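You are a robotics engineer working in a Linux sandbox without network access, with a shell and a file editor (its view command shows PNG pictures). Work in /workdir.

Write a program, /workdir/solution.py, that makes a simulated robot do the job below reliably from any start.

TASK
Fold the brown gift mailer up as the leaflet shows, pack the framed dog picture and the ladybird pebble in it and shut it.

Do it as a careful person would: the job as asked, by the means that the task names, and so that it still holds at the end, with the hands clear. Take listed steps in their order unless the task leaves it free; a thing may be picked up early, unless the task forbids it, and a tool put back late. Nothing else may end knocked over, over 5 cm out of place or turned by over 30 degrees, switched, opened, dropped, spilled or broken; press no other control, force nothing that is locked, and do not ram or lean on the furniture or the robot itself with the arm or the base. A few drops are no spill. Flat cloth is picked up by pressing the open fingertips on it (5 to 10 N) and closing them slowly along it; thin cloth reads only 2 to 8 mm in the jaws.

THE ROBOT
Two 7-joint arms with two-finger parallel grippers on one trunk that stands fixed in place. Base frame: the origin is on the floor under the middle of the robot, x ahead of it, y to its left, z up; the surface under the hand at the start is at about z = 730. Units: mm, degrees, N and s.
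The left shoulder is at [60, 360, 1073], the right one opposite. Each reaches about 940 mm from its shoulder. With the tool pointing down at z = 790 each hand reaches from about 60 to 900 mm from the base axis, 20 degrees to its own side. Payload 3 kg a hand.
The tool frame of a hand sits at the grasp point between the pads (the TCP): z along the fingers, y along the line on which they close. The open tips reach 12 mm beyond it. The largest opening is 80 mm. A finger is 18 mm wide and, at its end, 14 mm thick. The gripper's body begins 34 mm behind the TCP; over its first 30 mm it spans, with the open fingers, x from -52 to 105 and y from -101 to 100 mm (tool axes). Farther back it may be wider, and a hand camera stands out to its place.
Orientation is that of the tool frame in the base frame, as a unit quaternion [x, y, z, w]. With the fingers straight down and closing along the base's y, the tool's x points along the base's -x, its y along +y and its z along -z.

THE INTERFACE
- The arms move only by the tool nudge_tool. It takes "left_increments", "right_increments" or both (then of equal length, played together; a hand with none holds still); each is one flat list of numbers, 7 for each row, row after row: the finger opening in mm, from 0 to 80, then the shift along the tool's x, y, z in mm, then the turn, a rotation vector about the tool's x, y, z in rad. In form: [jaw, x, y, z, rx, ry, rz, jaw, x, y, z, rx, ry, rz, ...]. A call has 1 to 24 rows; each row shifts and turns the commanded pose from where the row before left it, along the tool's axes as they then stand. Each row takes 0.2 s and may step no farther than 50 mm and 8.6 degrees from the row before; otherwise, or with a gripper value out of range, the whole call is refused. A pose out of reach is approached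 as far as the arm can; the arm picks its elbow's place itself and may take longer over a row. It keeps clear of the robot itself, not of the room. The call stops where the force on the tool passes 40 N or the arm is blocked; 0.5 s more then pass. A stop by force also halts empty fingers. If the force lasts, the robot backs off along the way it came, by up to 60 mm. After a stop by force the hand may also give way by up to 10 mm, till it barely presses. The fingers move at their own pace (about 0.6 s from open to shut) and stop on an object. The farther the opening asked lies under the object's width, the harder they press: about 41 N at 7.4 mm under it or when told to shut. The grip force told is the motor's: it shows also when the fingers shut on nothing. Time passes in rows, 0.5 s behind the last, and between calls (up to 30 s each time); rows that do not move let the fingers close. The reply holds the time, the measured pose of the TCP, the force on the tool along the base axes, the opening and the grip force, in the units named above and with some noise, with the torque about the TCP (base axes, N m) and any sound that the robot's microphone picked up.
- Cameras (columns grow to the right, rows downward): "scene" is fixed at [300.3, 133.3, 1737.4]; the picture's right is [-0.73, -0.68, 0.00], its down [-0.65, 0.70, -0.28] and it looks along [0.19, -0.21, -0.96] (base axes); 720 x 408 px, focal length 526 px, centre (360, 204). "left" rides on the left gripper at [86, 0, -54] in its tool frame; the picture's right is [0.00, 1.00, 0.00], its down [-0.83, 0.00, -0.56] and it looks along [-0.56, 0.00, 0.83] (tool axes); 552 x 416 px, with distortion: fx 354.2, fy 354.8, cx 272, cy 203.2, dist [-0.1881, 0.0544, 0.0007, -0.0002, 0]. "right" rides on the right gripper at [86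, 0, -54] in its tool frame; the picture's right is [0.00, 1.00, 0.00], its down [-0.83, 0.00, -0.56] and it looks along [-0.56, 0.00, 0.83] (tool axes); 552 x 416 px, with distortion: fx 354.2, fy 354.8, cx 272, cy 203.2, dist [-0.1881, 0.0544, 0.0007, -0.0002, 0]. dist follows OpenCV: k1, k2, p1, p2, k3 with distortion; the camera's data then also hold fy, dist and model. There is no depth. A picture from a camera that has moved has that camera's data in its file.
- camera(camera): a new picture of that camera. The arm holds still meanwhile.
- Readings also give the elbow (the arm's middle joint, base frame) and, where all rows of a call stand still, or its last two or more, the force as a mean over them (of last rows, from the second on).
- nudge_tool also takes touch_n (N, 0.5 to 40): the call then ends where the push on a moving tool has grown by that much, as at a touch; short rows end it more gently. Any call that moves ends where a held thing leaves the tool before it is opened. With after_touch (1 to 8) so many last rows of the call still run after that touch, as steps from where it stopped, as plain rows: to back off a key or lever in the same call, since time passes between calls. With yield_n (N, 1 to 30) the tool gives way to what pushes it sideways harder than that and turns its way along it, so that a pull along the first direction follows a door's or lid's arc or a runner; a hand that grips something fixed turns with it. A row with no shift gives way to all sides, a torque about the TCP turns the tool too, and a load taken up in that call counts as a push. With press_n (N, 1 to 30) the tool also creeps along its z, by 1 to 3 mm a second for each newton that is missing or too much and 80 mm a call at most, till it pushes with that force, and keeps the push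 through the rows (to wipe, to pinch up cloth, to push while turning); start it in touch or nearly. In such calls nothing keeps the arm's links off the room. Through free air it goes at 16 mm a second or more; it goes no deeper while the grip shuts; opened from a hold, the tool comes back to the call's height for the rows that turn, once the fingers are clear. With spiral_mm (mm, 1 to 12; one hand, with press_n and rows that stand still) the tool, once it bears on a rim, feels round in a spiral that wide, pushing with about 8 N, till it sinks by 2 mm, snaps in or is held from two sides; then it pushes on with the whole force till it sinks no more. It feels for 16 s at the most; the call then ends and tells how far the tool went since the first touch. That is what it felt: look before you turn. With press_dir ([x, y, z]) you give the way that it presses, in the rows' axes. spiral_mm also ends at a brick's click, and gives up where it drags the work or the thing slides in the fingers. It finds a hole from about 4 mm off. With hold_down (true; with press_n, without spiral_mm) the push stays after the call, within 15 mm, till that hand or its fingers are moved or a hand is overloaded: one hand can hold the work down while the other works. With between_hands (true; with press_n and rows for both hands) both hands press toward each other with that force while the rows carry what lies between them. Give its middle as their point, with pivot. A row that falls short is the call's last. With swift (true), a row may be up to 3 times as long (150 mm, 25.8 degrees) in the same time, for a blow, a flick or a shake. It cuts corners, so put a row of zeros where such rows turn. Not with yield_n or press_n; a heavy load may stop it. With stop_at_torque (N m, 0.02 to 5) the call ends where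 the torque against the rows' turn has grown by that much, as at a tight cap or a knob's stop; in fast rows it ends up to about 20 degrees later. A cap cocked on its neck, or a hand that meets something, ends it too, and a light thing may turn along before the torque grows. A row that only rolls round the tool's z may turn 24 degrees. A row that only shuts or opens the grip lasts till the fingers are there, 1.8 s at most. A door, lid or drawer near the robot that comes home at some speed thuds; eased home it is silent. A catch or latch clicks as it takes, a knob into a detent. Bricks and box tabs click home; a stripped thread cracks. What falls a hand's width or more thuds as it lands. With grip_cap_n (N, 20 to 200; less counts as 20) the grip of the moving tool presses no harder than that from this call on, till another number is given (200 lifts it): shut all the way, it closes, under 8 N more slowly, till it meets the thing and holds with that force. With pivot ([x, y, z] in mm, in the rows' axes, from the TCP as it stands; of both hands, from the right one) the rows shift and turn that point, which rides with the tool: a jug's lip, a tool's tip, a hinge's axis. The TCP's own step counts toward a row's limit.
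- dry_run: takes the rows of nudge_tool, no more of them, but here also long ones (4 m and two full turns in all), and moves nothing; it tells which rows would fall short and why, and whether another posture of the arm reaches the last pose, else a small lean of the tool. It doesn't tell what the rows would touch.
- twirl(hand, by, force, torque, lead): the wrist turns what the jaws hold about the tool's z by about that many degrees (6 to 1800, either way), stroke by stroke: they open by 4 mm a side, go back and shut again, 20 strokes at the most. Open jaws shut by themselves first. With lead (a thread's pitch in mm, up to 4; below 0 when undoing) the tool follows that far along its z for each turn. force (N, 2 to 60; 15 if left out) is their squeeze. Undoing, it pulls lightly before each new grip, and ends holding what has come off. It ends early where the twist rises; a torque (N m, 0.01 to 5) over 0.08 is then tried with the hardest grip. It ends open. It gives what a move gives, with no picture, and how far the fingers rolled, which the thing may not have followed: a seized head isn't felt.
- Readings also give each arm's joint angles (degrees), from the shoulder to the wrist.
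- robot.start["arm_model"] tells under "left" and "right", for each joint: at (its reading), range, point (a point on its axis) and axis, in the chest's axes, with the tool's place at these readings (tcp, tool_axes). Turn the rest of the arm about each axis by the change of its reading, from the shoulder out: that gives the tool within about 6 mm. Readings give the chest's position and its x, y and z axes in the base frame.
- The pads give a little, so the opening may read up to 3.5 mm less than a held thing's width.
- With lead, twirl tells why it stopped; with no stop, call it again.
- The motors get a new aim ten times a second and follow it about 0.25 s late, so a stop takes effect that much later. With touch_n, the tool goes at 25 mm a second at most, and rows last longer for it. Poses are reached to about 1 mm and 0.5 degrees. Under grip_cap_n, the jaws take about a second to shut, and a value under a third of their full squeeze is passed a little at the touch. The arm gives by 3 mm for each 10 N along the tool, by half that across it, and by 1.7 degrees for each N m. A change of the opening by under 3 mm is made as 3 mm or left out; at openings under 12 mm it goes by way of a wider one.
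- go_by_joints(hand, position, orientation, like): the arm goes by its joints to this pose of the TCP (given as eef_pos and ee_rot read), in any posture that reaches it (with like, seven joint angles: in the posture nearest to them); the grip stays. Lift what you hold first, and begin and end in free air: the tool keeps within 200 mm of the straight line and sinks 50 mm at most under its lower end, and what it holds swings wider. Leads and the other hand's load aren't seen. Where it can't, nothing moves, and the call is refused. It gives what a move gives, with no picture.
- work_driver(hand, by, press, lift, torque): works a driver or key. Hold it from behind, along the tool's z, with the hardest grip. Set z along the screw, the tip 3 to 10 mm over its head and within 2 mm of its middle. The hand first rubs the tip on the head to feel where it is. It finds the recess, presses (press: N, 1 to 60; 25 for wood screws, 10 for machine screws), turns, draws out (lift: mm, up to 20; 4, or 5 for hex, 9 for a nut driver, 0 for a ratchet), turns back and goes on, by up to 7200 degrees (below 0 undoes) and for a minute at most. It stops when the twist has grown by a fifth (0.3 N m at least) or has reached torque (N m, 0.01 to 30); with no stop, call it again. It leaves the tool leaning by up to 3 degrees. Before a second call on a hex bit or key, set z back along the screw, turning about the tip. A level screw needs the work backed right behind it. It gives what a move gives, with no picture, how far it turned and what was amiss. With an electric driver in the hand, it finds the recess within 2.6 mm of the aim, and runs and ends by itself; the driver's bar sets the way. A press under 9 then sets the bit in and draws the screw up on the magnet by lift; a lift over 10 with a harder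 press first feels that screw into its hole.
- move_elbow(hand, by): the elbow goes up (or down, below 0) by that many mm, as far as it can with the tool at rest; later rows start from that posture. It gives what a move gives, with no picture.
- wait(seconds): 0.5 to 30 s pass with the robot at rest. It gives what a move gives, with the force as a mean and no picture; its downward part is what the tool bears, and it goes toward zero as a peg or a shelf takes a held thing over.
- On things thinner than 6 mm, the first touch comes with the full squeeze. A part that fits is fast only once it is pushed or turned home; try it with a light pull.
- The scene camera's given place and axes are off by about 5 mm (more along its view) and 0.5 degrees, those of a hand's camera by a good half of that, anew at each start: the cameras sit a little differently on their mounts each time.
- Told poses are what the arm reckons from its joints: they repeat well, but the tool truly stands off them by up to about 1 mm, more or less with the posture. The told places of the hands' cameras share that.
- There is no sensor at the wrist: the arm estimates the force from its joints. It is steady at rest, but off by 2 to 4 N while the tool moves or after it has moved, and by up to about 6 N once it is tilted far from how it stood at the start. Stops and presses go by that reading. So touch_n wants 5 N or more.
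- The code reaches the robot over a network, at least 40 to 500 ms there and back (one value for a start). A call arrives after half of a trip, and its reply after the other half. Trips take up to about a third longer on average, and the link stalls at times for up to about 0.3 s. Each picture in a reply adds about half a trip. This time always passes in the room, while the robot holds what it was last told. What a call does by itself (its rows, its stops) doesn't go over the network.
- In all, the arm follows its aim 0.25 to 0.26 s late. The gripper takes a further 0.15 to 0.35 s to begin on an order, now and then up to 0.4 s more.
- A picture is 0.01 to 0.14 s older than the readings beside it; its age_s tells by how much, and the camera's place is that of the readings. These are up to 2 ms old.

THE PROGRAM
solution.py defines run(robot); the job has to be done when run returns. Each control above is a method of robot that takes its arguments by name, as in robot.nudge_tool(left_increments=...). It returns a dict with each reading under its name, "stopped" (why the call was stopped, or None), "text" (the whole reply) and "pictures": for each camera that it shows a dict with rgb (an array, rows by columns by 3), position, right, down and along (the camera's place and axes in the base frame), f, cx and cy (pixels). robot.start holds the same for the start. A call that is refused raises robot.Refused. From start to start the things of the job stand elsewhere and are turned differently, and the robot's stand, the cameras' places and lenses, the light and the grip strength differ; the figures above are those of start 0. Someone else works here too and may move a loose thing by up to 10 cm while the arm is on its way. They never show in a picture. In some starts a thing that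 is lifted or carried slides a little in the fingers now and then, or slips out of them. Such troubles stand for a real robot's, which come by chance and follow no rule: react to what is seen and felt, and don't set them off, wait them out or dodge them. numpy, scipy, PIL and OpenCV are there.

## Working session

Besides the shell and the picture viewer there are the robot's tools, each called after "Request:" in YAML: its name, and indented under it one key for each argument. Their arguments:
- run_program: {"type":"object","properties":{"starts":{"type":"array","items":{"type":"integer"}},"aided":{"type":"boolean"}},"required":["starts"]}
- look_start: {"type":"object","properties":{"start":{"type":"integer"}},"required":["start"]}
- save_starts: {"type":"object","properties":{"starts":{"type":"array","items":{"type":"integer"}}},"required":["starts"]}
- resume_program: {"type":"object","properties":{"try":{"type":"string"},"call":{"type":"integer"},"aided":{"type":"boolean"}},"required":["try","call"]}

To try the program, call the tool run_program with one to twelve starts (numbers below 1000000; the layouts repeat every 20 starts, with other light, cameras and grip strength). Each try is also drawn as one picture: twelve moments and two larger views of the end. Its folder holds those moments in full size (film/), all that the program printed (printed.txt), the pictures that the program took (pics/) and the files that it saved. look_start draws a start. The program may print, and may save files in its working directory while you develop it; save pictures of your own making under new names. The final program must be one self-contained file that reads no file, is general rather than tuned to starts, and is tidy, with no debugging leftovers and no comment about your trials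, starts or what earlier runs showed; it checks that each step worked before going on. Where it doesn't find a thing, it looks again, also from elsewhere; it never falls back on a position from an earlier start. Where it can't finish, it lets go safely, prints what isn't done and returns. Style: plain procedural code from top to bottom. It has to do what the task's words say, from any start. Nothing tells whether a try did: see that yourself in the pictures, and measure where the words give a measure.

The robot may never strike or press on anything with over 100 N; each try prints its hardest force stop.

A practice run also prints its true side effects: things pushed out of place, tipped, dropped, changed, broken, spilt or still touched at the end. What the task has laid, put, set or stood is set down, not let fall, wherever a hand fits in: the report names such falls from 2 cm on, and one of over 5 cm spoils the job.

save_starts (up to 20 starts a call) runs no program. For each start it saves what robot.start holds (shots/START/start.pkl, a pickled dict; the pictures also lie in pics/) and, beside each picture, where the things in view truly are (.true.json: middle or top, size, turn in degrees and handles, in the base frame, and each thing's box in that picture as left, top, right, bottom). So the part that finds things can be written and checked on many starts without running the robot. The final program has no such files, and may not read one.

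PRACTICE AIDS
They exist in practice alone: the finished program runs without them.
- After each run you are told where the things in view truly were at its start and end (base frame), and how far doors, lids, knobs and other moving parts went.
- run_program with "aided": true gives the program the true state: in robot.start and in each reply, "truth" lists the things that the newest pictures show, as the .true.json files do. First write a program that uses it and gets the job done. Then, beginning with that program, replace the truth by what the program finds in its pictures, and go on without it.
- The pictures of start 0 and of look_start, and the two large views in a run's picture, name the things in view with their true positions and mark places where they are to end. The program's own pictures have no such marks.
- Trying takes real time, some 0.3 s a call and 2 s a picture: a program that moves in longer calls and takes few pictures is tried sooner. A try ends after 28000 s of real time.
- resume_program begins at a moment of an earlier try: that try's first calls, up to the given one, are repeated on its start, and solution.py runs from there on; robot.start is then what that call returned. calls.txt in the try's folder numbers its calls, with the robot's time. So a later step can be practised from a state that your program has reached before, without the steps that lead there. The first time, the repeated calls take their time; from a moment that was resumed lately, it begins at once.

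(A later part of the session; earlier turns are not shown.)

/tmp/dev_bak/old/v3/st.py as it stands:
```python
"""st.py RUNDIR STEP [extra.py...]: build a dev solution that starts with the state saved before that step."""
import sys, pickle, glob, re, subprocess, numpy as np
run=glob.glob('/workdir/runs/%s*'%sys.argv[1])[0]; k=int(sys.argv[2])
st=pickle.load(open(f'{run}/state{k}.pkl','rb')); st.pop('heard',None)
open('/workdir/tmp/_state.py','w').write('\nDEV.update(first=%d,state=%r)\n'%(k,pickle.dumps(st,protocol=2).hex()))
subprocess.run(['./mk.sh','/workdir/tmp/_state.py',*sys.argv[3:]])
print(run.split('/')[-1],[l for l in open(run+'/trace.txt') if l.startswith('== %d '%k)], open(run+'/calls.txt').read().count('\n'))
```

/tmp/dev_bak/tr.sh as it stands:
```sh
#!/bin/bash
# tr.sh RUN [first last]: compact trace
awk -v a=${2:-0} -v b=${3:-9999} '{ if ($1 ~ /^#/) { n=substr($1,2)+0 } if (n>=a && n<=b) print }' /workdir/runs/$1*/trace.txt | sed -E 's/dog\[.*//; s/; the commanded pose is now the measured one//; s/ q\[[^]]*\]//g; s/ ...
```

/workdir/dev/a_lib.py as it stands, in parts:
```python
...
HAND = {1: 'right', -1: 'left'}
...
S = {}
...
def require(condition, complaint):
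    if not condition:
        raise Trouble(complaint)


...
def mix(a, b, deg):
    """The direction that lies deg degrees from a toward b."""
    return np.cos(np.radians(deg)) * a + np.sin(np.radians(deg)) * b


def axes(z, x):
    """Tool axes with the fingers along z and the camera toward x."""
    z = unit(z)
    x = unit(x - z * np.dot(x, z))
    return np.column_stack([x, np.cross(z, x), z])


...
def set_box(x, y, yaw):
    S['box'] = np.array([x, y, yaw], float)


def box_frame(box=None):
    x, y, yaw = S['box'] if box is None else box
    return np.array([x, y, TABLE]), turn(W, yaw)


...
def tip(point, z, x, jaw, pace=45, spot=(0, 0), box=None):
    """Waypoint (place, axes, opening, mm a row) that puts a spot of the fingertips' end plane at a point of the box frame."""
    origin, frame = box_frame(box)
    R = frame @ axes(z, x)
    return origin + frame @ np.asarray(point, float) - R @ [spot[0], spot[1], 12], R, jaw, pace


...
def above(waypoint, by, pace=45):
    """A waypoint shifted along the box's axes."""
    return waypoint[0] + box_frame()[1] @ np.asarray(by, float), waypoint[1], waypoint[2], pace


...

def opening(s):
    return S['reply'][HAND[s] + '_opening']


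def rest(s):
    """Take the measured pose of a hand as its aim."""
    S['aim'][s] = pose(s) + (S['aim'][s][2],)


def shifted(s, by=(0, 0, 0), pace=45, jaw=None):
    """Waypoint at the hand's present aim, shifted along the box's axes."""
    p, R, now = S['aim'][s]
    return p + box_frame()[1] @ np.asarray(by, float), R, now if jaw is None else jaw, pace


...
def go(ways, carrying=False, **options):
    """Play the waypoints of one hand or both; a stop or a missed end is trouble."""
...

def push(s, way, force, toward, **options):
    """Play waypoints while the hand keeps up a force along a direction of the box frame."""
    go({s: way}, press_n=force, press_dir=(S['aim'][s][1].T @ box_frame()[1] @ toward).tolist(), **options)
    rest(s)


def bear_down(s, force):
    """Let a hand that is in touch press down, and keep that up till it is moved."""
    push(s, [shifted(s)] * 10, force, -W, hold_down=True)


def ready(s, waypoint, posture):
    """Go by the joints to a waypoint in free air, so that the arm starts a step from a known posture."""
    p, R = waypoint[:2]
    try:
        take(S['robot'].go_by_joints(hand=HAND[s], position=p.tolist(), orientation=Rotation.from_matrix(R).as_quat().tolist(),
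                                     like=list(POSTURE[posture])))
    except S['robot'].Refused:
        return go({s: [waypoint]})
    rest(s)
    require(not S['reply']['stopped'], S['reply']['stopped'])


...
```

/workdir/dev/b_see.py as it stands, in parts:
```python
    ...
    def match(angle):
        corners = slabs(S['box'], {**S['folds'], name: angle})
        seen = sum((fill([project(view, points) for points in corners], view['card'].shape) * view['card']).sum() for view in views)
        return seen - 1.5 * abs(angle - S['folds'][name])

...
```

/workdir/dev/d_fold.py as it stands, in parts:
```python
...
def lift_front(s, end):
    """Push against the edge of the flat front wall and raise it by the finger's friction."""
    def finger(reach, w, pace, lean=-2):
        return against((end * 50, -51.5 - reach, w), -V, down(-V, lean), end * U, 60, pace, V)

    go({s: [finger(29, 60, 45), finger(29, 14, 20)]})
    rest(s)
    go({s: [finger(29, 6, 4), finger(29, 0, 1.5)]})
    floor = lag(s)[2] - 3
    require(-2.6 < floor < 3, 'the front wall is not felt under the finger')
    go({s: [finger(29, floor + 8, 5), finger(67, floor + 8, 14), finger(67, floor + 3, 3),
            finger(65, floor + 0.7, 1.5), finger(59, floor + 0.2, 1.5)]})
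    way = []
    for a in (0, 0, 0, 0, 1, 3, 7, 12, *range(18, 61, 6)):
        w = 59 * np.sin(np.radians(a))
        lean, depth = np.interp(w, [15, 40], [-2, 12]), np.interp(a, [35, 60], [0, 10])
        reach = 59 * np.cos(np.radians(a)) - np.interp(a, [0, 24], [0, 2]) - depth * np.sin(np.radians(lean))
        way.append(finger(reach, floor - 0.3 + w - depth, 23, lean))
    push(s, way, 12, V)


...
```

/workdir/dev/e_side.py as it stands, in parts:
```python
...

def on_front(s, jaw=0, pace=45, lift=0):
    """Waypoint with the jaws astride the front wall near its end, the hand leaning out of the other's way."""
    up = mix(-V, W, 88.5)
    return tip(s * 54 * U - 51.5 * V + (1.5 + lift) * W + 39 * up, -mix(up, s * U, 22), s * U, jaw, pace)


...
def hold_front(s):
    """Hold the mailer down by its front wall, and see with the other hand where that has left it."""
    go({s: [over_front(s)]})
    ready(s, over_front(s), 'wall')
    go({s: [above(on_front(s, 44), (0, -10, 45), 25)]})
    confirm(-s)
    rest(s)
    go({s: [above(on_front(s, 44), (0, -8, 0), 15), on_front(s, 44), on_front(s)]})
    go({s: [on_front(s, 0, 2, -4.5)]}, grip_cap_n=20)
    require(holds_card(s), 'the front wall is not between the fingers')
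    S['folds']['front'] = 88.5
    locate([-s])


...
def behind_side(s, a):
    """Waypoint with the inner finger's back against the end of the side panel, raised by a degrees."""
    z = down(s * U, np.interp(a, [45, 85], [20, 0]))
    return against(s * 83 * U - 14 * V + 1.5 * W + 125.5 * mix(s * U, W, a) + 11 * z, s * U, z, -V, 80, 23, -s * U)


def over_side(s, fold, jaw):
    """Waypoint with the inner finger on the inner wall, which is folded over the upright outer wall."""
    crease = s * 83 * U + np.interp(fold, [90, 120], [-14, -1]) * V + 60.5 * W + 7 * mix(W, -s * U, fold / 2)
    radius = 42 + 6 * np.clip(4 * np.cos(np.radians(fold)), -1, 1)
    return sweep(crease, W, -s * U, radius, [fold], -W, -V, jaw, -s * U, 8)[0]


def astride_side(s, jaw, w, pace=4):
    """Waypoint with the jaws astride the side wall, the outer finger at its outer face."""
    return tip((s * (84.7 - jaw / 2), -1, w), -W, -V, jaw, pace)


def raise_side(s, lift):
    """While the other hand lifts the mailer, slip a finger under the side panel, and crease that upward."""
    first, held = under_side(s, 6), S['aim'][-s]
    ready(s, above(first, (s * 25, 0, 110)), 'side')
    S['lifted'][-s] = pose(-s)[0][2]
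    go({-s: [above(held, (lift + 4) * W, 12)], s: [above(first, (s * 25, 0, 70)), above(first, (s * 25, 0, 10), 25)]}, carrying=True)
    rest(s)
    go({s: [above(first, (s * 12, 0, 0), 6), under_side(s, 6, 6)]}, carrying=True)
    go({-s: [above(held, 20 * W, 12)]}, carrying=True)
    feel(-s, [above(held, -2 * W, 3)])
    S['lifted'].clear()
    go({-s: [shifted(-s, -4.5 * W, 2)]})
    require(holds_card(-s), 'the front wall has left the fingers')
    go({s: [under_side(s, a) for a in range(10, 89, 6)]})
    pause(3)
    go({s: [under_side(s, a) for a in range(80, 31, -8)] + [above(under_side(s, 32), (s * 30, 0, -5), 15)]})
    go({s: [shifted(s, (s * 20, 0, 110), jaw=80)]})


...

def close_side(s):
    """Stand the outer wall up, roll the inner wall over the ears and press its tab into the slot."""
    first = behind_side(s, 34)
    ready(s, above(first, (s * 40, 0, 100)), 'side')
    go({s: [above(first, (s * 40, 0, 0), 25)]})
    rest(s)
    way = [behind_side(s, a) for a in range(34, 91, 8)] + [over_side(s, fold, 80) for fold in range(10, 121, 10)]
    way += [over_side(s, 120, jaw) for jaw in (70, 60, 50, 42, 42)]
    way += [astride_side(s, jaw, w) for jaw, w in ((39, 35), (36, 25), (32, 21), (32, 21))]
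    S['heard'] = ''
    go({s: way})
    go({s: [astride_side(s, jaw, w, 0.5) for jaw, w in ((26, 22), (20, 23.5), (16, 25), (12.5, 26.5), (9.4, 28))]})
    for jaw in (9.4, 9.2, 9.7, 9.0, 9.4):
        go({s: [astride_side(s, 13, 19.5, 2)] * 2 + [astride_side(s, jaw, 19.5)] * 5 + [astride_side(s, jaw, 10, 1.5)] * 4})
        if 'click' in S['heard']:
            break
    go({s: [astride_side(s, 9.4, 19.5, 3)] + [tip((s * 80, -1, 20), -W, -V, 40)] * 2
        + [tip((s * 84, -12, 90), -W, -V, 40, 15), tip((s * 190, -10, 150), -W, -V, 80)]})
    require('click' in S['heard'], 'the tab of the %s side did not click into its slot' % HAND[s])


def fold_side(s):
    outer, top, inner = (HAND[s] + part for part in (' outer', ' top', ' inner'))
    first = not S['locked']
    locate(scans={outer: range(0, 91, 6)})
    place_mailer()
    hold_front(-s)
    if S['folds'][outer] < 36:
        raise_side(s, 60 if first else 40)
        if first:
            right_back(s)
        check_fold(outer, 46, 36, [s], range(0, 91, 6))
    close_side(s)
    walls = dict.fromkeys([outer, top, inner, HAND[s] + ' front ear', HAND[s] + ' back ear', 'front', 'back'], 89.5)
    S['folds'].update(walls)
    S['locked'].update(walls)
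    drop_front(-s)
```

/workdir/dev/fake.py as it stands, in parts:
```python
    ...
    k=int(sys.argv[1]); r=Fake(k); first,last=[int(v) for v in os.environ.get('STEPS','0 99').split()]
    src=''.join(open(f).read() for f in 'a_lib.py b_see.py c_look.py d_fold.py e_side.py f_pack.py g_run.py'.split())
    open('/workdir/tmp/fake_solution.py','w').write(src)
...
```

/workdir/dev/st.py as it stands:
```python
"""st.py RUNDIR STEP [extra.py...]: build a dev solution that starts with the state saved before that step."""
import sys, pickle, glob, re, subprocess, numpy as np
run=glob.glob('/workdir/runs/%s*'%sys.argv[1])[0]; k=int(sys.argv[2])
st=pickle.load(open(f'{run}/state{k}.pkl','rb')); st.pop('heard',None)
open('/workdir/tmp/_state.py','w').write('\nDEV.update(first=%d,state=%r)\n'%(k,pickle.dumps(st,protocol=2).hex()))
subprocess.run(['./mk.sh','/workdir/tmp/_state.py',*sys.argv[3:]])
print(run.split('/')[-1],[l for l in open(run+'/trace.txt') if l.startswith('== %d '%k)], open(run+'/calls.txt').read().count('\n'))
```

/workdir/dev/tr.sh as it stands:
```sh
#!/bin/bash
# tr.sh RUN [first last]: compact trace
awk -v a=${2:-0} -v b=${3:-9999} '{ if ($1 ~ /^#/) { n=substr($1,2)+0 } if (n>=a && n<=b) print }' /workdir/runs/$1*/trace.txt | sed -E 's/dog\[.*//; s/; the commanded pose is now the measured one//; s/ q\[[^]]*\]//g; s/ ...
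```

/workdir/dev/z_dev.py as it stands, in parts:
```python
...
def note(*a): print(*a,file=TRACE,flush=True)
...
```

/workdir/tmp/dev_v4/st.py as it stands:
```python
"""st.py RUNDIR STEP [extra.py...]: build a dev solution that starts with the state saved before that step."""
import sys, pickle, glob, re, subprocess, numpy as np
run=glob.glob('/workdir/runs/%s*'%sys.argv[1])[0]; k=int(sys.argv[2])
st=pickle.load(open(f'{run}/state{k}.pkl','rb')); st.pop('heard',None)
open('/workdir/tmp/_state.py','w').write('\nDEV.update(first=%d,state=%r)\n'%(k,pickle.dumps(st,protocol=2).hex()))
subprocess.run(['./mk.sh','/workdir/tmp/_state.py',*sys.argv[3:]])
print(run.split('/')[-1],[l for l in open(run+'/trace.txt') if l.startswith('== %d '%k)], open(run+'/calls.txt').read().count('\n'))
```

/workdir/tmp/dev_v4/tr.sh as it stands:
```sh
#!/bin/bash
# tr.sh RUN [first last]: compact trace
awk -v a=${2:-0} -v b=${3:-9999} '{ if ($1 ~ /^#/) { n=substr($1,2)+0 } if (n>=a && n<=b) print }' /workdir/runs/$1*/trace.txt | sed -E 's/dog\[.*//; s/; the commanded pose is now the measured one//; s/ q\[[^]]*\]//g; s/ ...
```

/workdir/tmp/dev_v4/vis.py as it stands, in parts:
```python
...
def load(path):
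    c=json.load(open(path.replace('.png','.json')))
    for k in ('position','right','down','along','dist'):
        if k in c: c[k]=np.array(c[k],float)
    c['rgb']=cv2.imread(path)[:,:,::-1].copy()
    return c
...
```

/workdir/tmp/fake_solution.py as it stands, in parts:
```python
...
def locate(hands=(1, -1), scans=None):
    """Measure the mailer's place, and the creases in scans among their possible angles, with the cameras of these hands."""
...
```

```bash
cd /workdir/dev; t(){ awk -v a=$2 -v b=$3 '{ if ($1 ~ /^#/) { n=substr($1,2)+0 } if (n>=a && n<=b) print }' /workdir/runs/$1/trace.txt | sed -E 's/; the commanded pose[^|]*//; s/ q\[[^]]*\]//g; s/\|\| T.* (dog|pebble)\[/|| \1[/; s/ nudge / /' | grep -v 'retire\|go_by' | cut -c1-230; echo; }; t 065_start113 20 25; t 065_start117 292 297; t 065_start119 8 13; t 065_start102 23 27;  t 065_start108 297 301
python3 - <<'EOF'
import re,glob
for f in sorted(glob.glob('/workdir/runs/06[35]_*/trace.txt')+glob.glob('/workdir/runs/058_*/trace.txt')):
    L=open(f).read().split('\n'); out=[]; fits=[]; cur=None
    for l in L:
        if l.startswith('== '): 
            if cur and cur['F']: out.append(cur)
            cur=dict(F=[],fits=[],T=[]) if 'lock the' in l else None
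        if cur is None: continue
        m=re.match(r'\s+fit ([\d.]+) \[([^\]]*)\]',l)
        if m and not cur['F']: cur['fits'].append((float(m.group(1)),[float(x) for x in m.group(2).split()],'outer' in l))
        m=re.search(r'T\[([^\]]*)\]',l)
        if m and not cur['F'] and ('check_fold' in l or 'close_side' in l) and len(cur['T'])<4: cur['T'].append(float(m.group(1).split()[1]))
        m=re.search(r'close_side:\d+\s+\|(\w) tip\[([^\]]*)\] F\[([^\]]*)\] o([\d.]+)',l)
        if m and float(m.group(2).split()[2])<21 and float(m.group(4))<20: cur['F'].append((m.group(1),int(m.group(3).split()[0]),float(m.group(4)),'click' in l))
    for c in out:
        a=[x for x in c['fits'] if not x[2]][-1][1][1]; b=max([x for x in c['fits'] if x[2]],default=(0,[0,0]))[1][1]
        print(f.split('/')[3],'held y %.1f  checked y %.1f  true %.1f'%(a,b,sum(c['T'])/len(c['T'])),c['F'][:3])
EOF
```

```text
#20 cam left set_aside:718>pick:662>photo:310 T[452. -41. 731.] y-94.0 t0  dog[472, -395, 738]/-180/0 pebble[536, 242, 740]/-96/0
   thing pebble [536.3 243.8 266.2]
#21 t36 set_aside:718>pick:668  |l tip[-290. 64.4 40.1] F[ 0 -1 2] o80.1 g0  || pebble[511, 310, 740]/-105/0
#22 t38 set_aside:718>pick:670  |l tip[-289.7 63.3 4. ] F[ 0 -1 1] o80.1 g0  || pebble[511, 310, 740]/-105/0
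#23 t40 set_aside:718>pick:671  |l tip[-289.8 63.1 3.9] F[ 0 -1 1] o0.0 g33  || pebble[511, 310, 740]/-105/0
#24 t42 set_aside:718>pick:673  |l tip[-290.4 63.3 17.7] F[ 0 -1 0] o0.0 g33  || pebble[511, 310, 740]/-105/0
TROUBLE 2 move the pebble aside call 24 the pebble is not gripped squarely ['set_aside:718', 'pick:674']
#25 cam scene  T[452. -41. 731.] y-94.0 t0  dog[472, -395, 738]/-180/0 pebble[511, 310, 740]/-105/0

#292 cam left pack:1183>fetch:1170>pick:662>photo:310 T[435.   1. 731.] y-91.0 t0 Lbackear=89 Lfrontear=89 Linner=91 Louter=90 Ltop=88 lid=4 Router=90 Rtop=90 dog[435, -15, 741]/0/0 pebble[472, 394, 740]/-1/0
   thing pebble [472.8 394.6   0.8]
#293 t712 pack:1183>fetch:1170>pick:668  |l tip[-392.1 33. 38.8] F[1 0 2] o79.9 g0  || pebble[525, 442, 740]/3/0
#294 t714 pack:1183>fetch:1170>pick:670  |l tip[-392.7 32.4 4.7] F[1 1 2] o79.9 g0  || pebble[525, 442, 740]/3/0
#295 t716 pack:1183>fetch:1170>pick:671  |l tip[-392.7 32.2 4.7] F[1 2 2] o0.0 g20  || pebble[525, 442, 740]/3/0
#296 t718 pack:1183>fetch:1170>pick:673  |l tip[-393.2 31.5 18.1] F[ 1 0 -1] o0.0 g20  || pebble[525, 442, 740]/3/0
TROUBLE 11 pack the pebble call 296 the pebble is not gripped squarely ['pack:1183', 'fetch:1170', 'pick:674']
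#297 cam scene  T[435.   1. 731.] y-91.0 t0 Lbackear=89 Lfrontear=89 Linner=91 Louter=90 Ltop=88 lid=4 Router=90 Rtop=90 dog[435, -15, 741]/0/0 pebble[525, 442, 740]/3/0

#8 cam right set_aside:718>pick:662>photo:310 T[431. 110. 731.] y-65.0 t0  dog[512, -249, 738]/72/0 pebble[489, 352, 740]/-119/0
   thing picture [ 510.5 -248.6   71.8]
#9 t12 set_aside:718>pick:668  |r tip[368.6 -86.8 39.6] F[0 1 1] o80.1 g0  || pebble[489, 352, 740]/-119/0
#10 t14 set_aside:718>pick:670  |r tip[367.5 -86.4 4.4] F[1 2 0] o80.1 g0  || pebble[489, 352, 740]/-119/0
#11 t15 set_aside:718>pick:671  |r tip[367.5 -86.5 4.5] F[1 2 0] o0.0 g25  || pebble[489, 352, 740]/-119/0
#12 t16 set_aside:718>pick:673  |r tip[367.2 -86.3 19. ] F[-1 1 1] o0.0 g25  || pebble[489, 352, 740]/-119/0
TROUBLE 1 move the picture aside call 12 the picture is not gripped squarely ['set_aside:718', 'pick:674']
#13 cam scene  T[431. 110. 731.] y-65.0 t0  dog[477, -169, 738]/73/0 pebble[489, 352, 740]/-119/0

#23 t38 set_aside:718>pick:671  |l tip[-219.9 103.2 5. ] F[-2 3 -1] o38.6 g28  || pebble[507, 359, 740]/-99/0
#24 t39 set_aside:718>pick:673  |l tip[-220.2 103.8 18.8] F[ 0 2 -2] o38.6 g28  || pebble[508, 360, 754]/-99/0
#25 t41 set_aside:719>put_down:680  |l tip[-259.9 86.5 19.3] F[ 0 2 -2] o0.0 g21 STOP stopped in row 7 (left hand): the held thing left the tool|| pebble[499, 386, 740]/-60/0
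TROUBLE 2 move the pebble aside call 25 stopped in row 7 (left hand): the held thing left the tool
#26 cam scene  T[400. 139. 731.] y-90.0 t0  dog[426, -394, 738]/180/0 pebble[499, 386, 740]/-60/0
#27 t44 let_go:1329  |l tip[-259.7 86.3 79. ] F[ 0 1 -1] o30.0 g0  || pebble[499, 386, 740]/-60/0

#297 t608 pack:1183>fetch:1170>pick:671  |l tip[-395.5 -5.8 4.6] F[-2 2 1] o38.9 g24  || pebble[424, 395, 740]/-1/0
#298 t609 pack:1183>fetch:1170>pick:673  |l tip[-395.8 -6.1 18.6] F[ 0 1 -1] o38.9 g24  || pebble[424, 395, 754]/-1/0
#299 t612 pack:1185>lower_into_box:1139  |l tip[-164. -34.1 86.2] F[-2 1 -1] o21.2 g0 STOP stopped in row 12 (left hand): the held thing left the tool|| pebble[402, 167, 740]/-5/0
TROUBLE 11 pack the pebble call 299 stopped in row 12 (left hand): the held thing left the tool
#300 cam scene  T[436.  -1. 731.] y-89.0 t0 back=89 front=90 Lbackear=89 Lfrontear=89 Linner=90 Louter=90 Ltop=90 Rinner=89 Rtop=90 dog[434, -16, 741]/-179/0 pebble[402, 167, 740]/-5/0
#301 t616 let_go:1318>feel:196  |l tip[-164.4 -33.3 19.6] F[-1 2 3] o0.0 g19 STOP stopped in row 16 (left hand): the force on the tool changed by as much as was asked|| pebble[402, 167, 740]/-5/0

058_start100 held y -0.7  checked y 0.2  true 0.0 [('l', -2, 9.6, True)]
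058_start100 held y 1.5  checked y 1.1  true 0.0 [('r', 4, 10.4, True)]
058_start101 held y 0.5  checked y 1.2  true 2.0 [('l', -3, 10.2, True)]
058_start101 held y 2.0  checked y 3.4  true 2.0 [('r', 4, 10.6, True)]
058_start103 held y 0.8  checked y 2.2  true 2.0 [('l', -4, 9.8, True)]
058_start103 held y 1.1  checked y 0.3  true 1.0 [('r', -2, 9.8, False)]
058_start105 held y -1.8  checked y -1.0  true -1.0 [('l', 2, 9.6, True)]
058_start105 held y -4.3  checked y -4.5  true -4.0 [('r', 3, 9.6, True), ('r', -1, 9.6, False)]
058_start107 held y -2.9  checked y -0.8  true -1.0 [('l', 0, 9.9, True), ('l', 1, 9.5, False)]
058_start107 held y 1.0  checked y 0.1  true -1.0 [('r', 3, 9.9, False)]
058_start109 held y 0.3  checked y 1.1  true 1.0 [('l', -3, 9.5, True)]
058_start109 held y -0.7  checked y -0.4  true -1.0 [('r', 5, 11.1, False), ('r', 0, 9.4, False), ('r', 3, 9.5, True)]
058_start110 held y -2.3  checked y -1.0  true 0.0 [('l', -2, 10.0, True)]
058_start110 held y -0.5  checked y -1.2  true -1.0 [('r', 1, 9.6, True), ('r', 0, 9.6, False)]
058_start114 held y 1.1  checked y 1.7  true 1.8 [('l', -1, 9.1, True)]
058_start114 held y 3.3  checked y 2.3  true 1.0 [('r', 0, 9.6, True), ('r', 0, 9.6, False)]
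058_start115 held y -1.7  checked y -0.5  true 0.0 [('l', -4, 10.2, True)]
058_start115 held y -1.6  checked y -0.5  true -2.0 [('r', 4, 10.2, True)]
063_start105 held y -2.0  checked y -2.5  true -2.0 [('l', -1, 9.9, False)]
063_start105 held y -3.8  checked y -4.1  true -4.0 [('r', 4, 9.6, True)]
063_start106 held y -2.4  checked y -1.2  true -1.0 [('l', -4, 10.1, True)]
063_start109 held y 1.0  checked y 2.1  true 1.0 [('l', -1, 9.8, True)]
063_start109 held y 0.5  checked y 1.4  true 0.0 [('r', 3, 10.1, True)]
063_start112 held y -2.9  checked y -1.6  true -1.0 [('l', -1, 9.7, False)]
063_start112 held y -2.2  checked y -2.5  true -2.0 [('r', 4, 10.4, False), ('r', 6, 10.4, False), ('r', 6, 10.8, False)]
065_start102 held y -2.5  checked y -2.8  true -1.0 [('l', -4, 10.0, True)]
065_start102 held y -1.1  checked y -1.9  true -2.0 [('r', 2, 10.1, True)]
065_start104 held y -2.5  checked y -1.8  true 0.0 [('l', -8, 10.9, False), ('l', -5, 9.8, True)]
065_start104 held y -2.6  checked y -2.8  true -1.0 [('r', -1, 9.6, True), ('r', -1, 9.4, False)]
065_start108 held y -0.7  checked y -1.3  true -1.0 [('l', -5, 10.4, False)]
065_start108 held y 0.6  checked y 0.6  true 0.0 [('r', 4, 11.2, False)]
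065_start111 held y 1.9  checked y 1.2  true 2.0 [('l', 0, 9.4, True)]
065_start111 held y -0.6  checked y 0.7  true 0.0 [('r', 4, 10.1, True)]
065_start113 held y 3.4  checked y 4.3  true 3.0 [('l', -2, 9.8, True)]
065_start113 held y 3.6  checked y 3.7  true 4.0 [('r', -1, 9.4, True)]
065_start116 held y 0.2  checked y 2.0  true 0.0 [('l', -2, 9.8, True)]
065_start116 held y 2.2  checked y 2.4  true 1.2 [('r', 3, 9.9, False), ('r', 0, 9.5, False)]
065_start117 held y 1.1  checked y -0.4  true 1.0 [('l', -1, 9.7, True)]
065_start117 held y 0.8  checked y 1.7  true 0.0 [('r', 5, 11.3, False), ('r', 6, 11.1, False), ('r', 4, 11.9, True)]
065_start118 held y -0.2  checked y -1.4  true 0.0 [('l', -7, 10.6, False), ('l', -6, 10.8, True)]
065_start119 held y -1.3  checked y -1.8  true -1.0 [('l', -6, 10.3, True)]
065_start119 held y -0.1  checked y -0.3  true 0.0 [('r', 3, 9.9, True)]
065_start120 held y 3.7  checked y 2.9  true 4.0 [('l', -2, 9.8, True)]
065_start120 held y 4.4  checked y 3.7  true 4.0 [('r', 2, 9.6, True), ('r', -1, 9.5, False)]
```

```bash
cd /workdir/dev; mkdir -p old/v6 && cp [a-g]_*.py old/v6/; python3 - <<'EOF'
def sub(f,a,b):
    t=open(f).read(); assert t.count(a)==1,(f,a,t.count(a)); open(f,'w').write(t.replace(a,b))
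t=open('a_lib.py').read()
a=t.index('def push('); b=t.index('def ready(')
t=t[:a]+'''def bear_down(s, force, **options):
    """Let a hand that is in touch press down with about this force; the arm gives 0.3 mm a newton."""
    go({s: [shifted(s, 0.3 * (load(s)[2] - force) * W, 2)]}, **options)


'''+t[b:]
open('a_lib.py','w').write(t)
sub('a_lib.py','''def opening(s):''','''def load(s):
    """The force on a hand, along the box's axes."""
    return box_frame()[1].T @ S['reply'][HAND[s] + '_ft_force']


def opening(s):''')
sub('d_fold.py','''    push(s, way, 12, V)
''','''    go({s: way}, press_n=12, press_dir=(S['aim'][s][1].T @ box_frame()[1] @ V).tolist())
    rest(s)
''')
sub('e_side.py','''    go({s: [on_front(s, 0, 2, -4.5)]}, grip_cap_n=20)
''','''    bear_down(s, 15, grip_cap_n=20)
''')
sub('e_side.py','''    go({-s: [shifted(-s, -4.5 * W, 2)]})
''','''    bear_down(-s, 15)
''')
sub('e_side.py','''def on_front(s, jaw=0, pace=45, lift=0):''','''def on_front(s, jaw=0):''')
sub('e_side.py','''(1.5 + lift) * W + 39 * up, -mix(up, s * U, 22), s * U, jaw, pace)''','''1.5 * W + 39 * up, -mix(up, s * U, 22), s * U, jaw)''')
sub('e_side.py','''def astride_side(s, jaw, w, pace=4):
    """Waypoint with the jaws astride the side wall, the outer finger at its outer face."""
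    return tip((s * (84.7 - jaw / 2), -1, w), -W, -V, jaw, pace)
''','''def astride_side(s, jaw, w, pace=4, aside=0):
    """Waypoint with the jaws astride the side wall, the outer finger at its outer face."""
    return tip((s * (85.1 - jaw / 2) + aside, -1, w), -W, -V, jaw, pace)
''')
t=open('e_side.py').read()
a=t.index('def close_side('); b=t.index('def fold_side(')
t=t[:a]+'''def roll_side(s):
    """Stand the outer wall up and roll the inner wall over the ears; one that is creased already is taken between the fingers."""
    if S['folds'][HAND[s] + ' inner'] < 35:
        way = [behind_side(s, a) for a in range(34, 91, 8)] + [over_side(s, fold, 80) for fold in range(10, 121, 10)]
        way += [over_side(s, 120, jaw) for jaw in (70, 60, 50, 42, 42)]
        start = above(way[0], s * 40 * U, 25)
    else:
        way = [astride_side(s, jaw, w) for jaw, w in ((80, 53), (70, 53), (60, 53), (50, 53), (42, 53), (42, 47), (42, 47))]
        start = astride_side(s, 80, 44, 15, s * 48)
    ready(s, above(start, 100 * W), 'side')
    go({s: [start]})
    rest(s)
    go({s: way + [astride_side(s, jaw, w) for jaw, w in ((39, 35), (36, 25), (32, 21), (32, 21))]})


def lock_side(s):
    """Squeeze the inner wall to the outer one, evenly from both sides, and press its tab into the slot; tells whether it clicked."""
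    S['heard'], aside = '', 0
    go({s: [astride_side(s, jaw, w, 0.5) for jaw, w in ((26, 22), (20, 23.5), (16, 25), (12.5, 26.5), (9.4, 28))]})
    for jaw in (9.4, 9.2, 9.7, 9.0, 9.4, 8.6, 9.4):
        aside += 0.22 * load(s)[0]
        go({s: [astride_side(s, 13, 19.5, 2, aside)] * 2 + [astride_side(s, jaw, 19.5, 4, aside)] * 5
            + [astride_side(s, jaw, 10, 1.5, aside)] * 4})
        if 'click' in S['heard']:
            break
    go({s: [astride_side(s, 9.4, 19.5, 3, aside)] + [tip((s * 80, -1, 20), -W, -V, 40)] * 2
        + [tip((s * 84, -12, 90), -W, -V, 40, 15), tip((s * 190, -10, 150), -W, -V, 80)]})
    return 'click' in S['heard']


'''+t[b:]
open('e_side.py','w').write(t)
sub('e_side.py','''    locate(scans={outer: range(0, 91, 6)})
''','''    locate(scans={outer: range(0, 61, 6), top: range(0, 71, 10), inner: range(0, 81, 10)} if S['folds'][outer] > 20 else {outer: range(0, 61, 6)})
''')
sub('e_side.py','''    close_side(s)
''','''    roll_side(s)
    S['folds'].update({outer: 52.0, top: 45.0, inner: 65.0})
    require(lock_side(s), 'the tab of the %s side did not click into its slot' % HAND[s])
''')
EOF
sed -n '/^def fold_side/,$p' e_side.py; cat > /workdir/tmp/e1.py <<'EOF'
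def _setup():
    S['folds'].update({'right outer':52.,'right top':45.,'right inner':65.})
DEV.update(last=9,setup=_setup)
_lock=lock_side
def lock_side(s):
    note('box was',S['box']); set_box(S['box'][0],2.8,S['box'][2]); return _lock(s)
EOF
python3 st.py 065_start118 9 /workdir/tmp/e1.py
```

```text
def fold_side(s):
    outer, top, inner = (HAND[s] + part for part in (' outer', ' top', ' inner'))
    first = not S['locked']
    locate(scans={outer: range(0, 61, 6), top: range(0, 71, 10), inner: range(0, 81, 10)} if S['folds'][outer] > 20 else {outer: range(0, 61, 6)})
    place_mailer()
    hold_front(-s)
    if S['folds'][outer] < 36:
        raise_side(s, 60 if first else 40)
        if first:
            right_back(s)
        check_fold(outer, 46, 36, [s], range(0, 91, 6))
    roll_side(s)
    S['folds'].update({outer: 52.0, top: 45.0, inner: 65.0})
    require(lock_side(s), 'the tab of the %s side did not click into its slot' % HAND[s])
    walls = dict.fromkeys([outer, top, inner, HAND[s] + ' front ear', HAND[s] + ' back ear', 'front', 'back'], 89.5)
    S['folds'].update(walls)
    S['locked'].update(walls)
    drop_front(-s)
065_start118 ['== 9 lock the right side from call 225\n'] 357
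```

```bash
cd /workdir/dev; python3 - <<'EOF'
def sub(f,a,b):
    t=open(f).read(); assert t.count(a)==1,(f,a,t.count(a)); open(f,'w').write(t.replace(a,b))
sub('e_side.py','''    locate(scans={outer: range(0, 61, 6), top: range(0, 71, 10), inner: range(0, 81, 10)} if S['folds'][outer] > 20 else {outer: range(0, 61, 6)})
''','''    locate(scans=dict.fromkeys([outer, top, inner] if S['folds'][outer] > 20 else [outer], range(0, 73, 6)))
''')
EOF
cat > /workdir/tmp/e1.py <<'EOF'
def _setup():
    S['folds'].update({'right outer':52.,'right top':45.,'right inner':65.})
DEV.update(last=9,setup=_setup)
_roll=roll_side
def roll_side(s):
    note('box was',S['box']); set_box(S['box'][0],2.6,S['box'][2]); return _roll(s)
EOF
python3 st.py 065_start118 9 /workdir/tmp/e1.py
```

```text
065_start118 ['== 9 lock the right side from call 225\n'] 357
```

Request:
resume_program:
  try: "065_start118"
  call: 270
  aided: true

```text
start 118: the program ran to its end; ended at 658 s after 25 calls; force stops 0; side effects: none; picture: runs/066_start118/film.png
truly, at the start (base frame, mm): brown gift mailer middle [408.0, -5.0, 731.0], turned -72.0 degrees; framed dog picture middle [477.0, -253.0, 738.0], turned -109.0 degrees; brown gift mailer inside top [412.0, -3.0, 733.0], turned -72.0 degrees; ladybird pebble middle [483.0, 345.0, 740.0], turned -89.0 degrees; brown gift mailer right inner wall middle [462.0, -174.0, 731.0], turned to -0.0 degrees (shut 90.0, open 0.0); brown gift mailer right wall top middle [452.0, -144.0, 731.0], turned to -0.0 degrees (shut 90.0, open 0.0); brown gift mailer right back ear middle [515.0, -78.0, 731.0], turned to 0.0 degrees (shut 90.0, open 0.0); brown gift mailer right outer wall middle [442.0, -112.0, 731.0], turned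 to -0.0 degrees (shut 90.0, open 0.0); brown gift mailer right lid wing middle [590.0, -45.0, 731.0], turned to 0.0 degrees (shut 90.0, open 0.0); yellow painted t-shirt middle [696.0, 410.0, 762.0], its own corners (two of the hem, then the upper outer ends) [[617.0, 405.0, 731.0], [689.0, 414.0, 731.0], [745.0, 311.0, 731.0], [641.0, 486.0, 731.0]], the middle of its top edge [780.0, 387.0, 735.0], 20% lying open; brown gift mailer right front ear middle [363.0, -126.0, 731.0], turned to -0.0 degrees (shut 90.0, open 0.0); brown gift mailer back wall middle [486.0, 20.0, 731.0], turned to -0.0 degrees (shut 90.0, open 0.0); teal painting smock middle [699.0, -317.0, 754.0], its own corners (two of the hem, then the upper outer ends) [[712.0, -221.0, 735.0], [787.0, -403.0, 733.0], [724.0, -360.0, 738.0], [644.0, -322.0, 733.0]], the middle of its top edge [765.0, -293.0, 731.0], 20% lying open; brown gift mailer lid middle [561.0, 44.0, 731.0], turned to -0.0 degrees (shut 90.0, open 0.0); brown gift mailer front wall middle [331.0, -29.0, 731.0], turned to 0.0 degrees (shut 90.0, open 0.0); brown gift mailer left lid wing middle [533.0, 133.0, 731.0], turned to 0.0 degrees (shut 90.0, open 0.0)
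truly, at the end (base frame, mm): brown gift mailer middle [439.0, -1.0, 731.0], turned -89.0 degrees; framed dog picture middle [422.0, -396.0, 738.0], turned 179.0 degrees; brown gift mailer inside top [443.0, 0.0, 733.0], turned -89.0 degrees; ladybird pebble middle [423.0, 395.0, 740.0], turned -1.0 degrees; brown gift mailer right lid wing middle [495.0, -93.0, 841.0], turned to -0.1 degrees (shut 90.0, open 0.0); brown gift mailer right wall top middle [441.0, -81.0, 791.0], turned to 89.7 degrees (shut 90.0, open 0.0); brown gift mailer right outer wall middle [441.0, -84.0, 761.0], turned to 89.5 degrees (shut 90.0, open 0.0); brown gift mailer left lid wing middle [490.0, 94.0, 841.0], turned to 0.0 degrees (shut 90.0, open 0.0); brown gift mailer right inner wall middle [441.0, -77.0, 762.0], turned to 89.6 degrees (shut 90.0, open 0.0); brown gift mailer right front ear middle [412.0, -81.0, 760.0], turned to 89.4 degrees (shut 90.0, open 0.0); brown gift mailer right back ear middle [470.0, -80.0, 760.0], turned to 89.4 degrees (shut 90.0, open 0.0); brown gift mailer left wall top middle [437.0, 80.0, 791.0], turned to 89.6 degrees (shut 90.0, open 0.0); brown gift mailer tuck flap middle [496.0, 1.0, 916.0], turned to -3.2 degrees (shut 90.0, open 0.0); brown gift mailer left outer wall middle [437.0, 83.0, 761.0], turned to 89.5 degrees (shut 90.0, open 0.0); brown gift mailer lid middle [492.0, 1.0, 840.0], turned to -0.6 degrees (shut 90.0, open 0.0); brown gift mailer left inner wall middle [437.0, 76.0, 762.0], turned to 89.7 degrees (shut 90.0, open 0.0)
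truly, parts that move: brown gift mailer right inner wall turns from 90 (shut) to 0 (open) degrees: -0 at the start, -0 to 108.6 on the way, 89.6 at the end; brown gift mailer right wall top turns from 90 (shut) to 0 (open) degrees: -0 at the start, -0.5 to 99.5 on the way, 89.7 at the end; brown gift mailer right back ear turns from 90 (shut) to 0 (open) degrees: 0 at the start, -16.7 to 163.1 on the way, 89.4 at the end; brown gift mailer right outer wall turns from 90 (shut) to 0 (open) degrees: -0 at the start, -2 to 90.5 on the way, 89.5 at the end; brown gift mailer right lid wing turns from 90 (shut) to 0 (open) degrees: 0 at the start, -0.1 to 0.1 on the way, -0.1 at the end; brown gift mailer right front ear turns from 90 (shut) to 0 (open) degrees: -0 at the start, -0 to 162.1 on the way, 89.4 at the end; brown gift mailer back wall turns from 90 (shut) to 0 (open) degrees: -0 at the start, -0.5 to 143.7 on the way, 89.2 at the end; brown gift mailer lid turns from 90 (shut) to 0 (open) degrees: -0 at the start, -1.1 to 11.6 on the way, -0.6 at the end
END t 657.4
```

```bash
cd /workdir/dev; W=300 DROP='s/fold_side:[0-9]+>//;s/Lbackear=[0-9]+ //;s/Lfrontear=[0-9]+ //;s/Linner=[0-9]+ //;s/Louter=[0-9]+ //;s/Ltop=[0-9]+ //' ./tr.sh 066_start118 | grep -v 'retire\|go_by\| cam '
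```

```text
== 9 lock the right side from call 0
   fit 0.82 [439.4  -0.2 -88.5] lid=-3 Rfrontear=92 Rbackear=92 Router=50 Rtop=48 Rinner=65 
   fit 0.85 [439.5  -0.8 -88.5] lid=-3 Rfrontear=92 Rbackear=92 Router=50 Rtop=61 Rinner=64 
#6 t606 hold_front:946  |l tip[-90. -61.2 124.2] F[-1 0 2] o43.7 g0  || T[439.  -1. 731.] y-89.0 t0 back=88 front=89 Rfrontear=88 Rinner=62 tuck=-3 
#8 t609 hold_front:948  |l tip[-54.5 -62.7 85.6] F[-2 0 1] o43.7 g0  || T[439.  -1. 731.] y-89.0 t0 back=88 front=89 Rfrontear=88 Rinner=62 tuck=-3 
   fit 0.80 [440.4  -0.7 -89. ] lid=-3 Rfrontear=92 Rbackear=92 Router=50 Rtop=61 Rinner=63 
#11 t613 hold_front:951  |l tip[-53.7 -52.2 40.5] F[-1 0 2] o2.9 g32  || T[440.  -1. 732.] y-88.0 t0 back=88 front=89 Rbackear=88 Rfrontear=88 Rinner=62 
#12 t615 hold_front:952>bear_down:209  |l tip[-53.6 -51.8 40.4] F[-3 -1 17] o2.9 g20  || T[440.  -1. 732.] y-88.0 t0 back=88 front=89 Rbackear=88 Rfrontear=88 Rinner=62 
   fit 0.69 [441.1   0.6 -88.4] lid=-3 Rfrontear=92 Rbackear=92 Router=49 Rtop=61 Rinner=63 
box was [441.1   0.6 -88.4]
#16 t622 roll_side:1440>roll_side:1075  |r tip[92.4 -0.2 44.2] F[0 1 2] o79.7 g0  || T[440.  -1. 732.] y-88.0 t0 front=89 Rbackear=88 Rfrontear=88 Rinner=62 Router=52 Rtop=56 
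#17 t628 roll_side:1440>roll_side:1077  |r tip[66.2 -1. 44.6] F[4 1 2] o40.1 g2  || T[441.   1. 731.] y-88.0 t0 back=88 front=89 Rbackear=93 Rfrontear=93 Rinner=64 Router=90 Rtop=58 
#18 t630 roll_side:1440>roll_side:1077  |r tip[70. -1.8 21.6] F[0 2 2] o32.4 g1  || T[441.   1. 731.] y-88.0 t0 back=88 front=89 Rbackear=92 Rfrontear=92 Rinner=78 Router=90 Rtop=73 
#19 t633 lock_side:1083  |r tip[73.3 -1.9 21.6] F[2 2 0] o25.7 g1 STOP row 7 (right hand): the held thing left the tool || T[441.   1. 732.] y-88.0 t0 back=88 front=89 Rbackear=92 Rfrontear=92 Rinner=83 Router=90 Rtop=76 
#20 t639 lock_side:1083  |r tip[81.2 -1.2 25.9] F[ 3 0 -4] o10.3 g6 |l tip[-51.6 -52.7 39.9] F[-6 -1 13] o2.9 g20  || T[442.   1. 734.] y-88.0 t2 back=88 front=90 Rbackear=91 Rfrontear=91 Rinner=109 Router=90 Rtop=70 
#21 t644 lock_side:1086  |r tip[80.9 1. 17.6] F[ 6 -1 22] o11.3 g6  || T[442.   1. 731.] y-88.0 t0 back=88 front=88 Rbackear=90 Rfrontear=90 Rinner=108 Router=90 Rtop=70 
#22 t649 lock_side:1086  |r tip[82.2 -0.4 15.6] F[ 5 -4 18] o9.8 g4  heard: click || T[441.   1. 731.] y-88.0 t0 back=89 front=88 Rbackear=90 Rfrontear=90 Rinner=90 Router=90 Rtop=90 
#23 t652 lock_side:1090  |r tip[189.8 -10.5 149.3] F[-1 2 0] o79.7 g0  || T[441.   0. 732.] y-88.0 t1 back=89 front=89 Rfrontear=89 Rinner=90 
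#24 t657 drop_front:959  |l tip[-229.4 -28.9 149.9] F[-1 0 1] o44.2 g0  || T[439.  -1. 731.] y-89.0 t0 Rbackear=89 Rfrontear=89 Rinner=90 Router=90 Rtop=90 tuck=-3 
```

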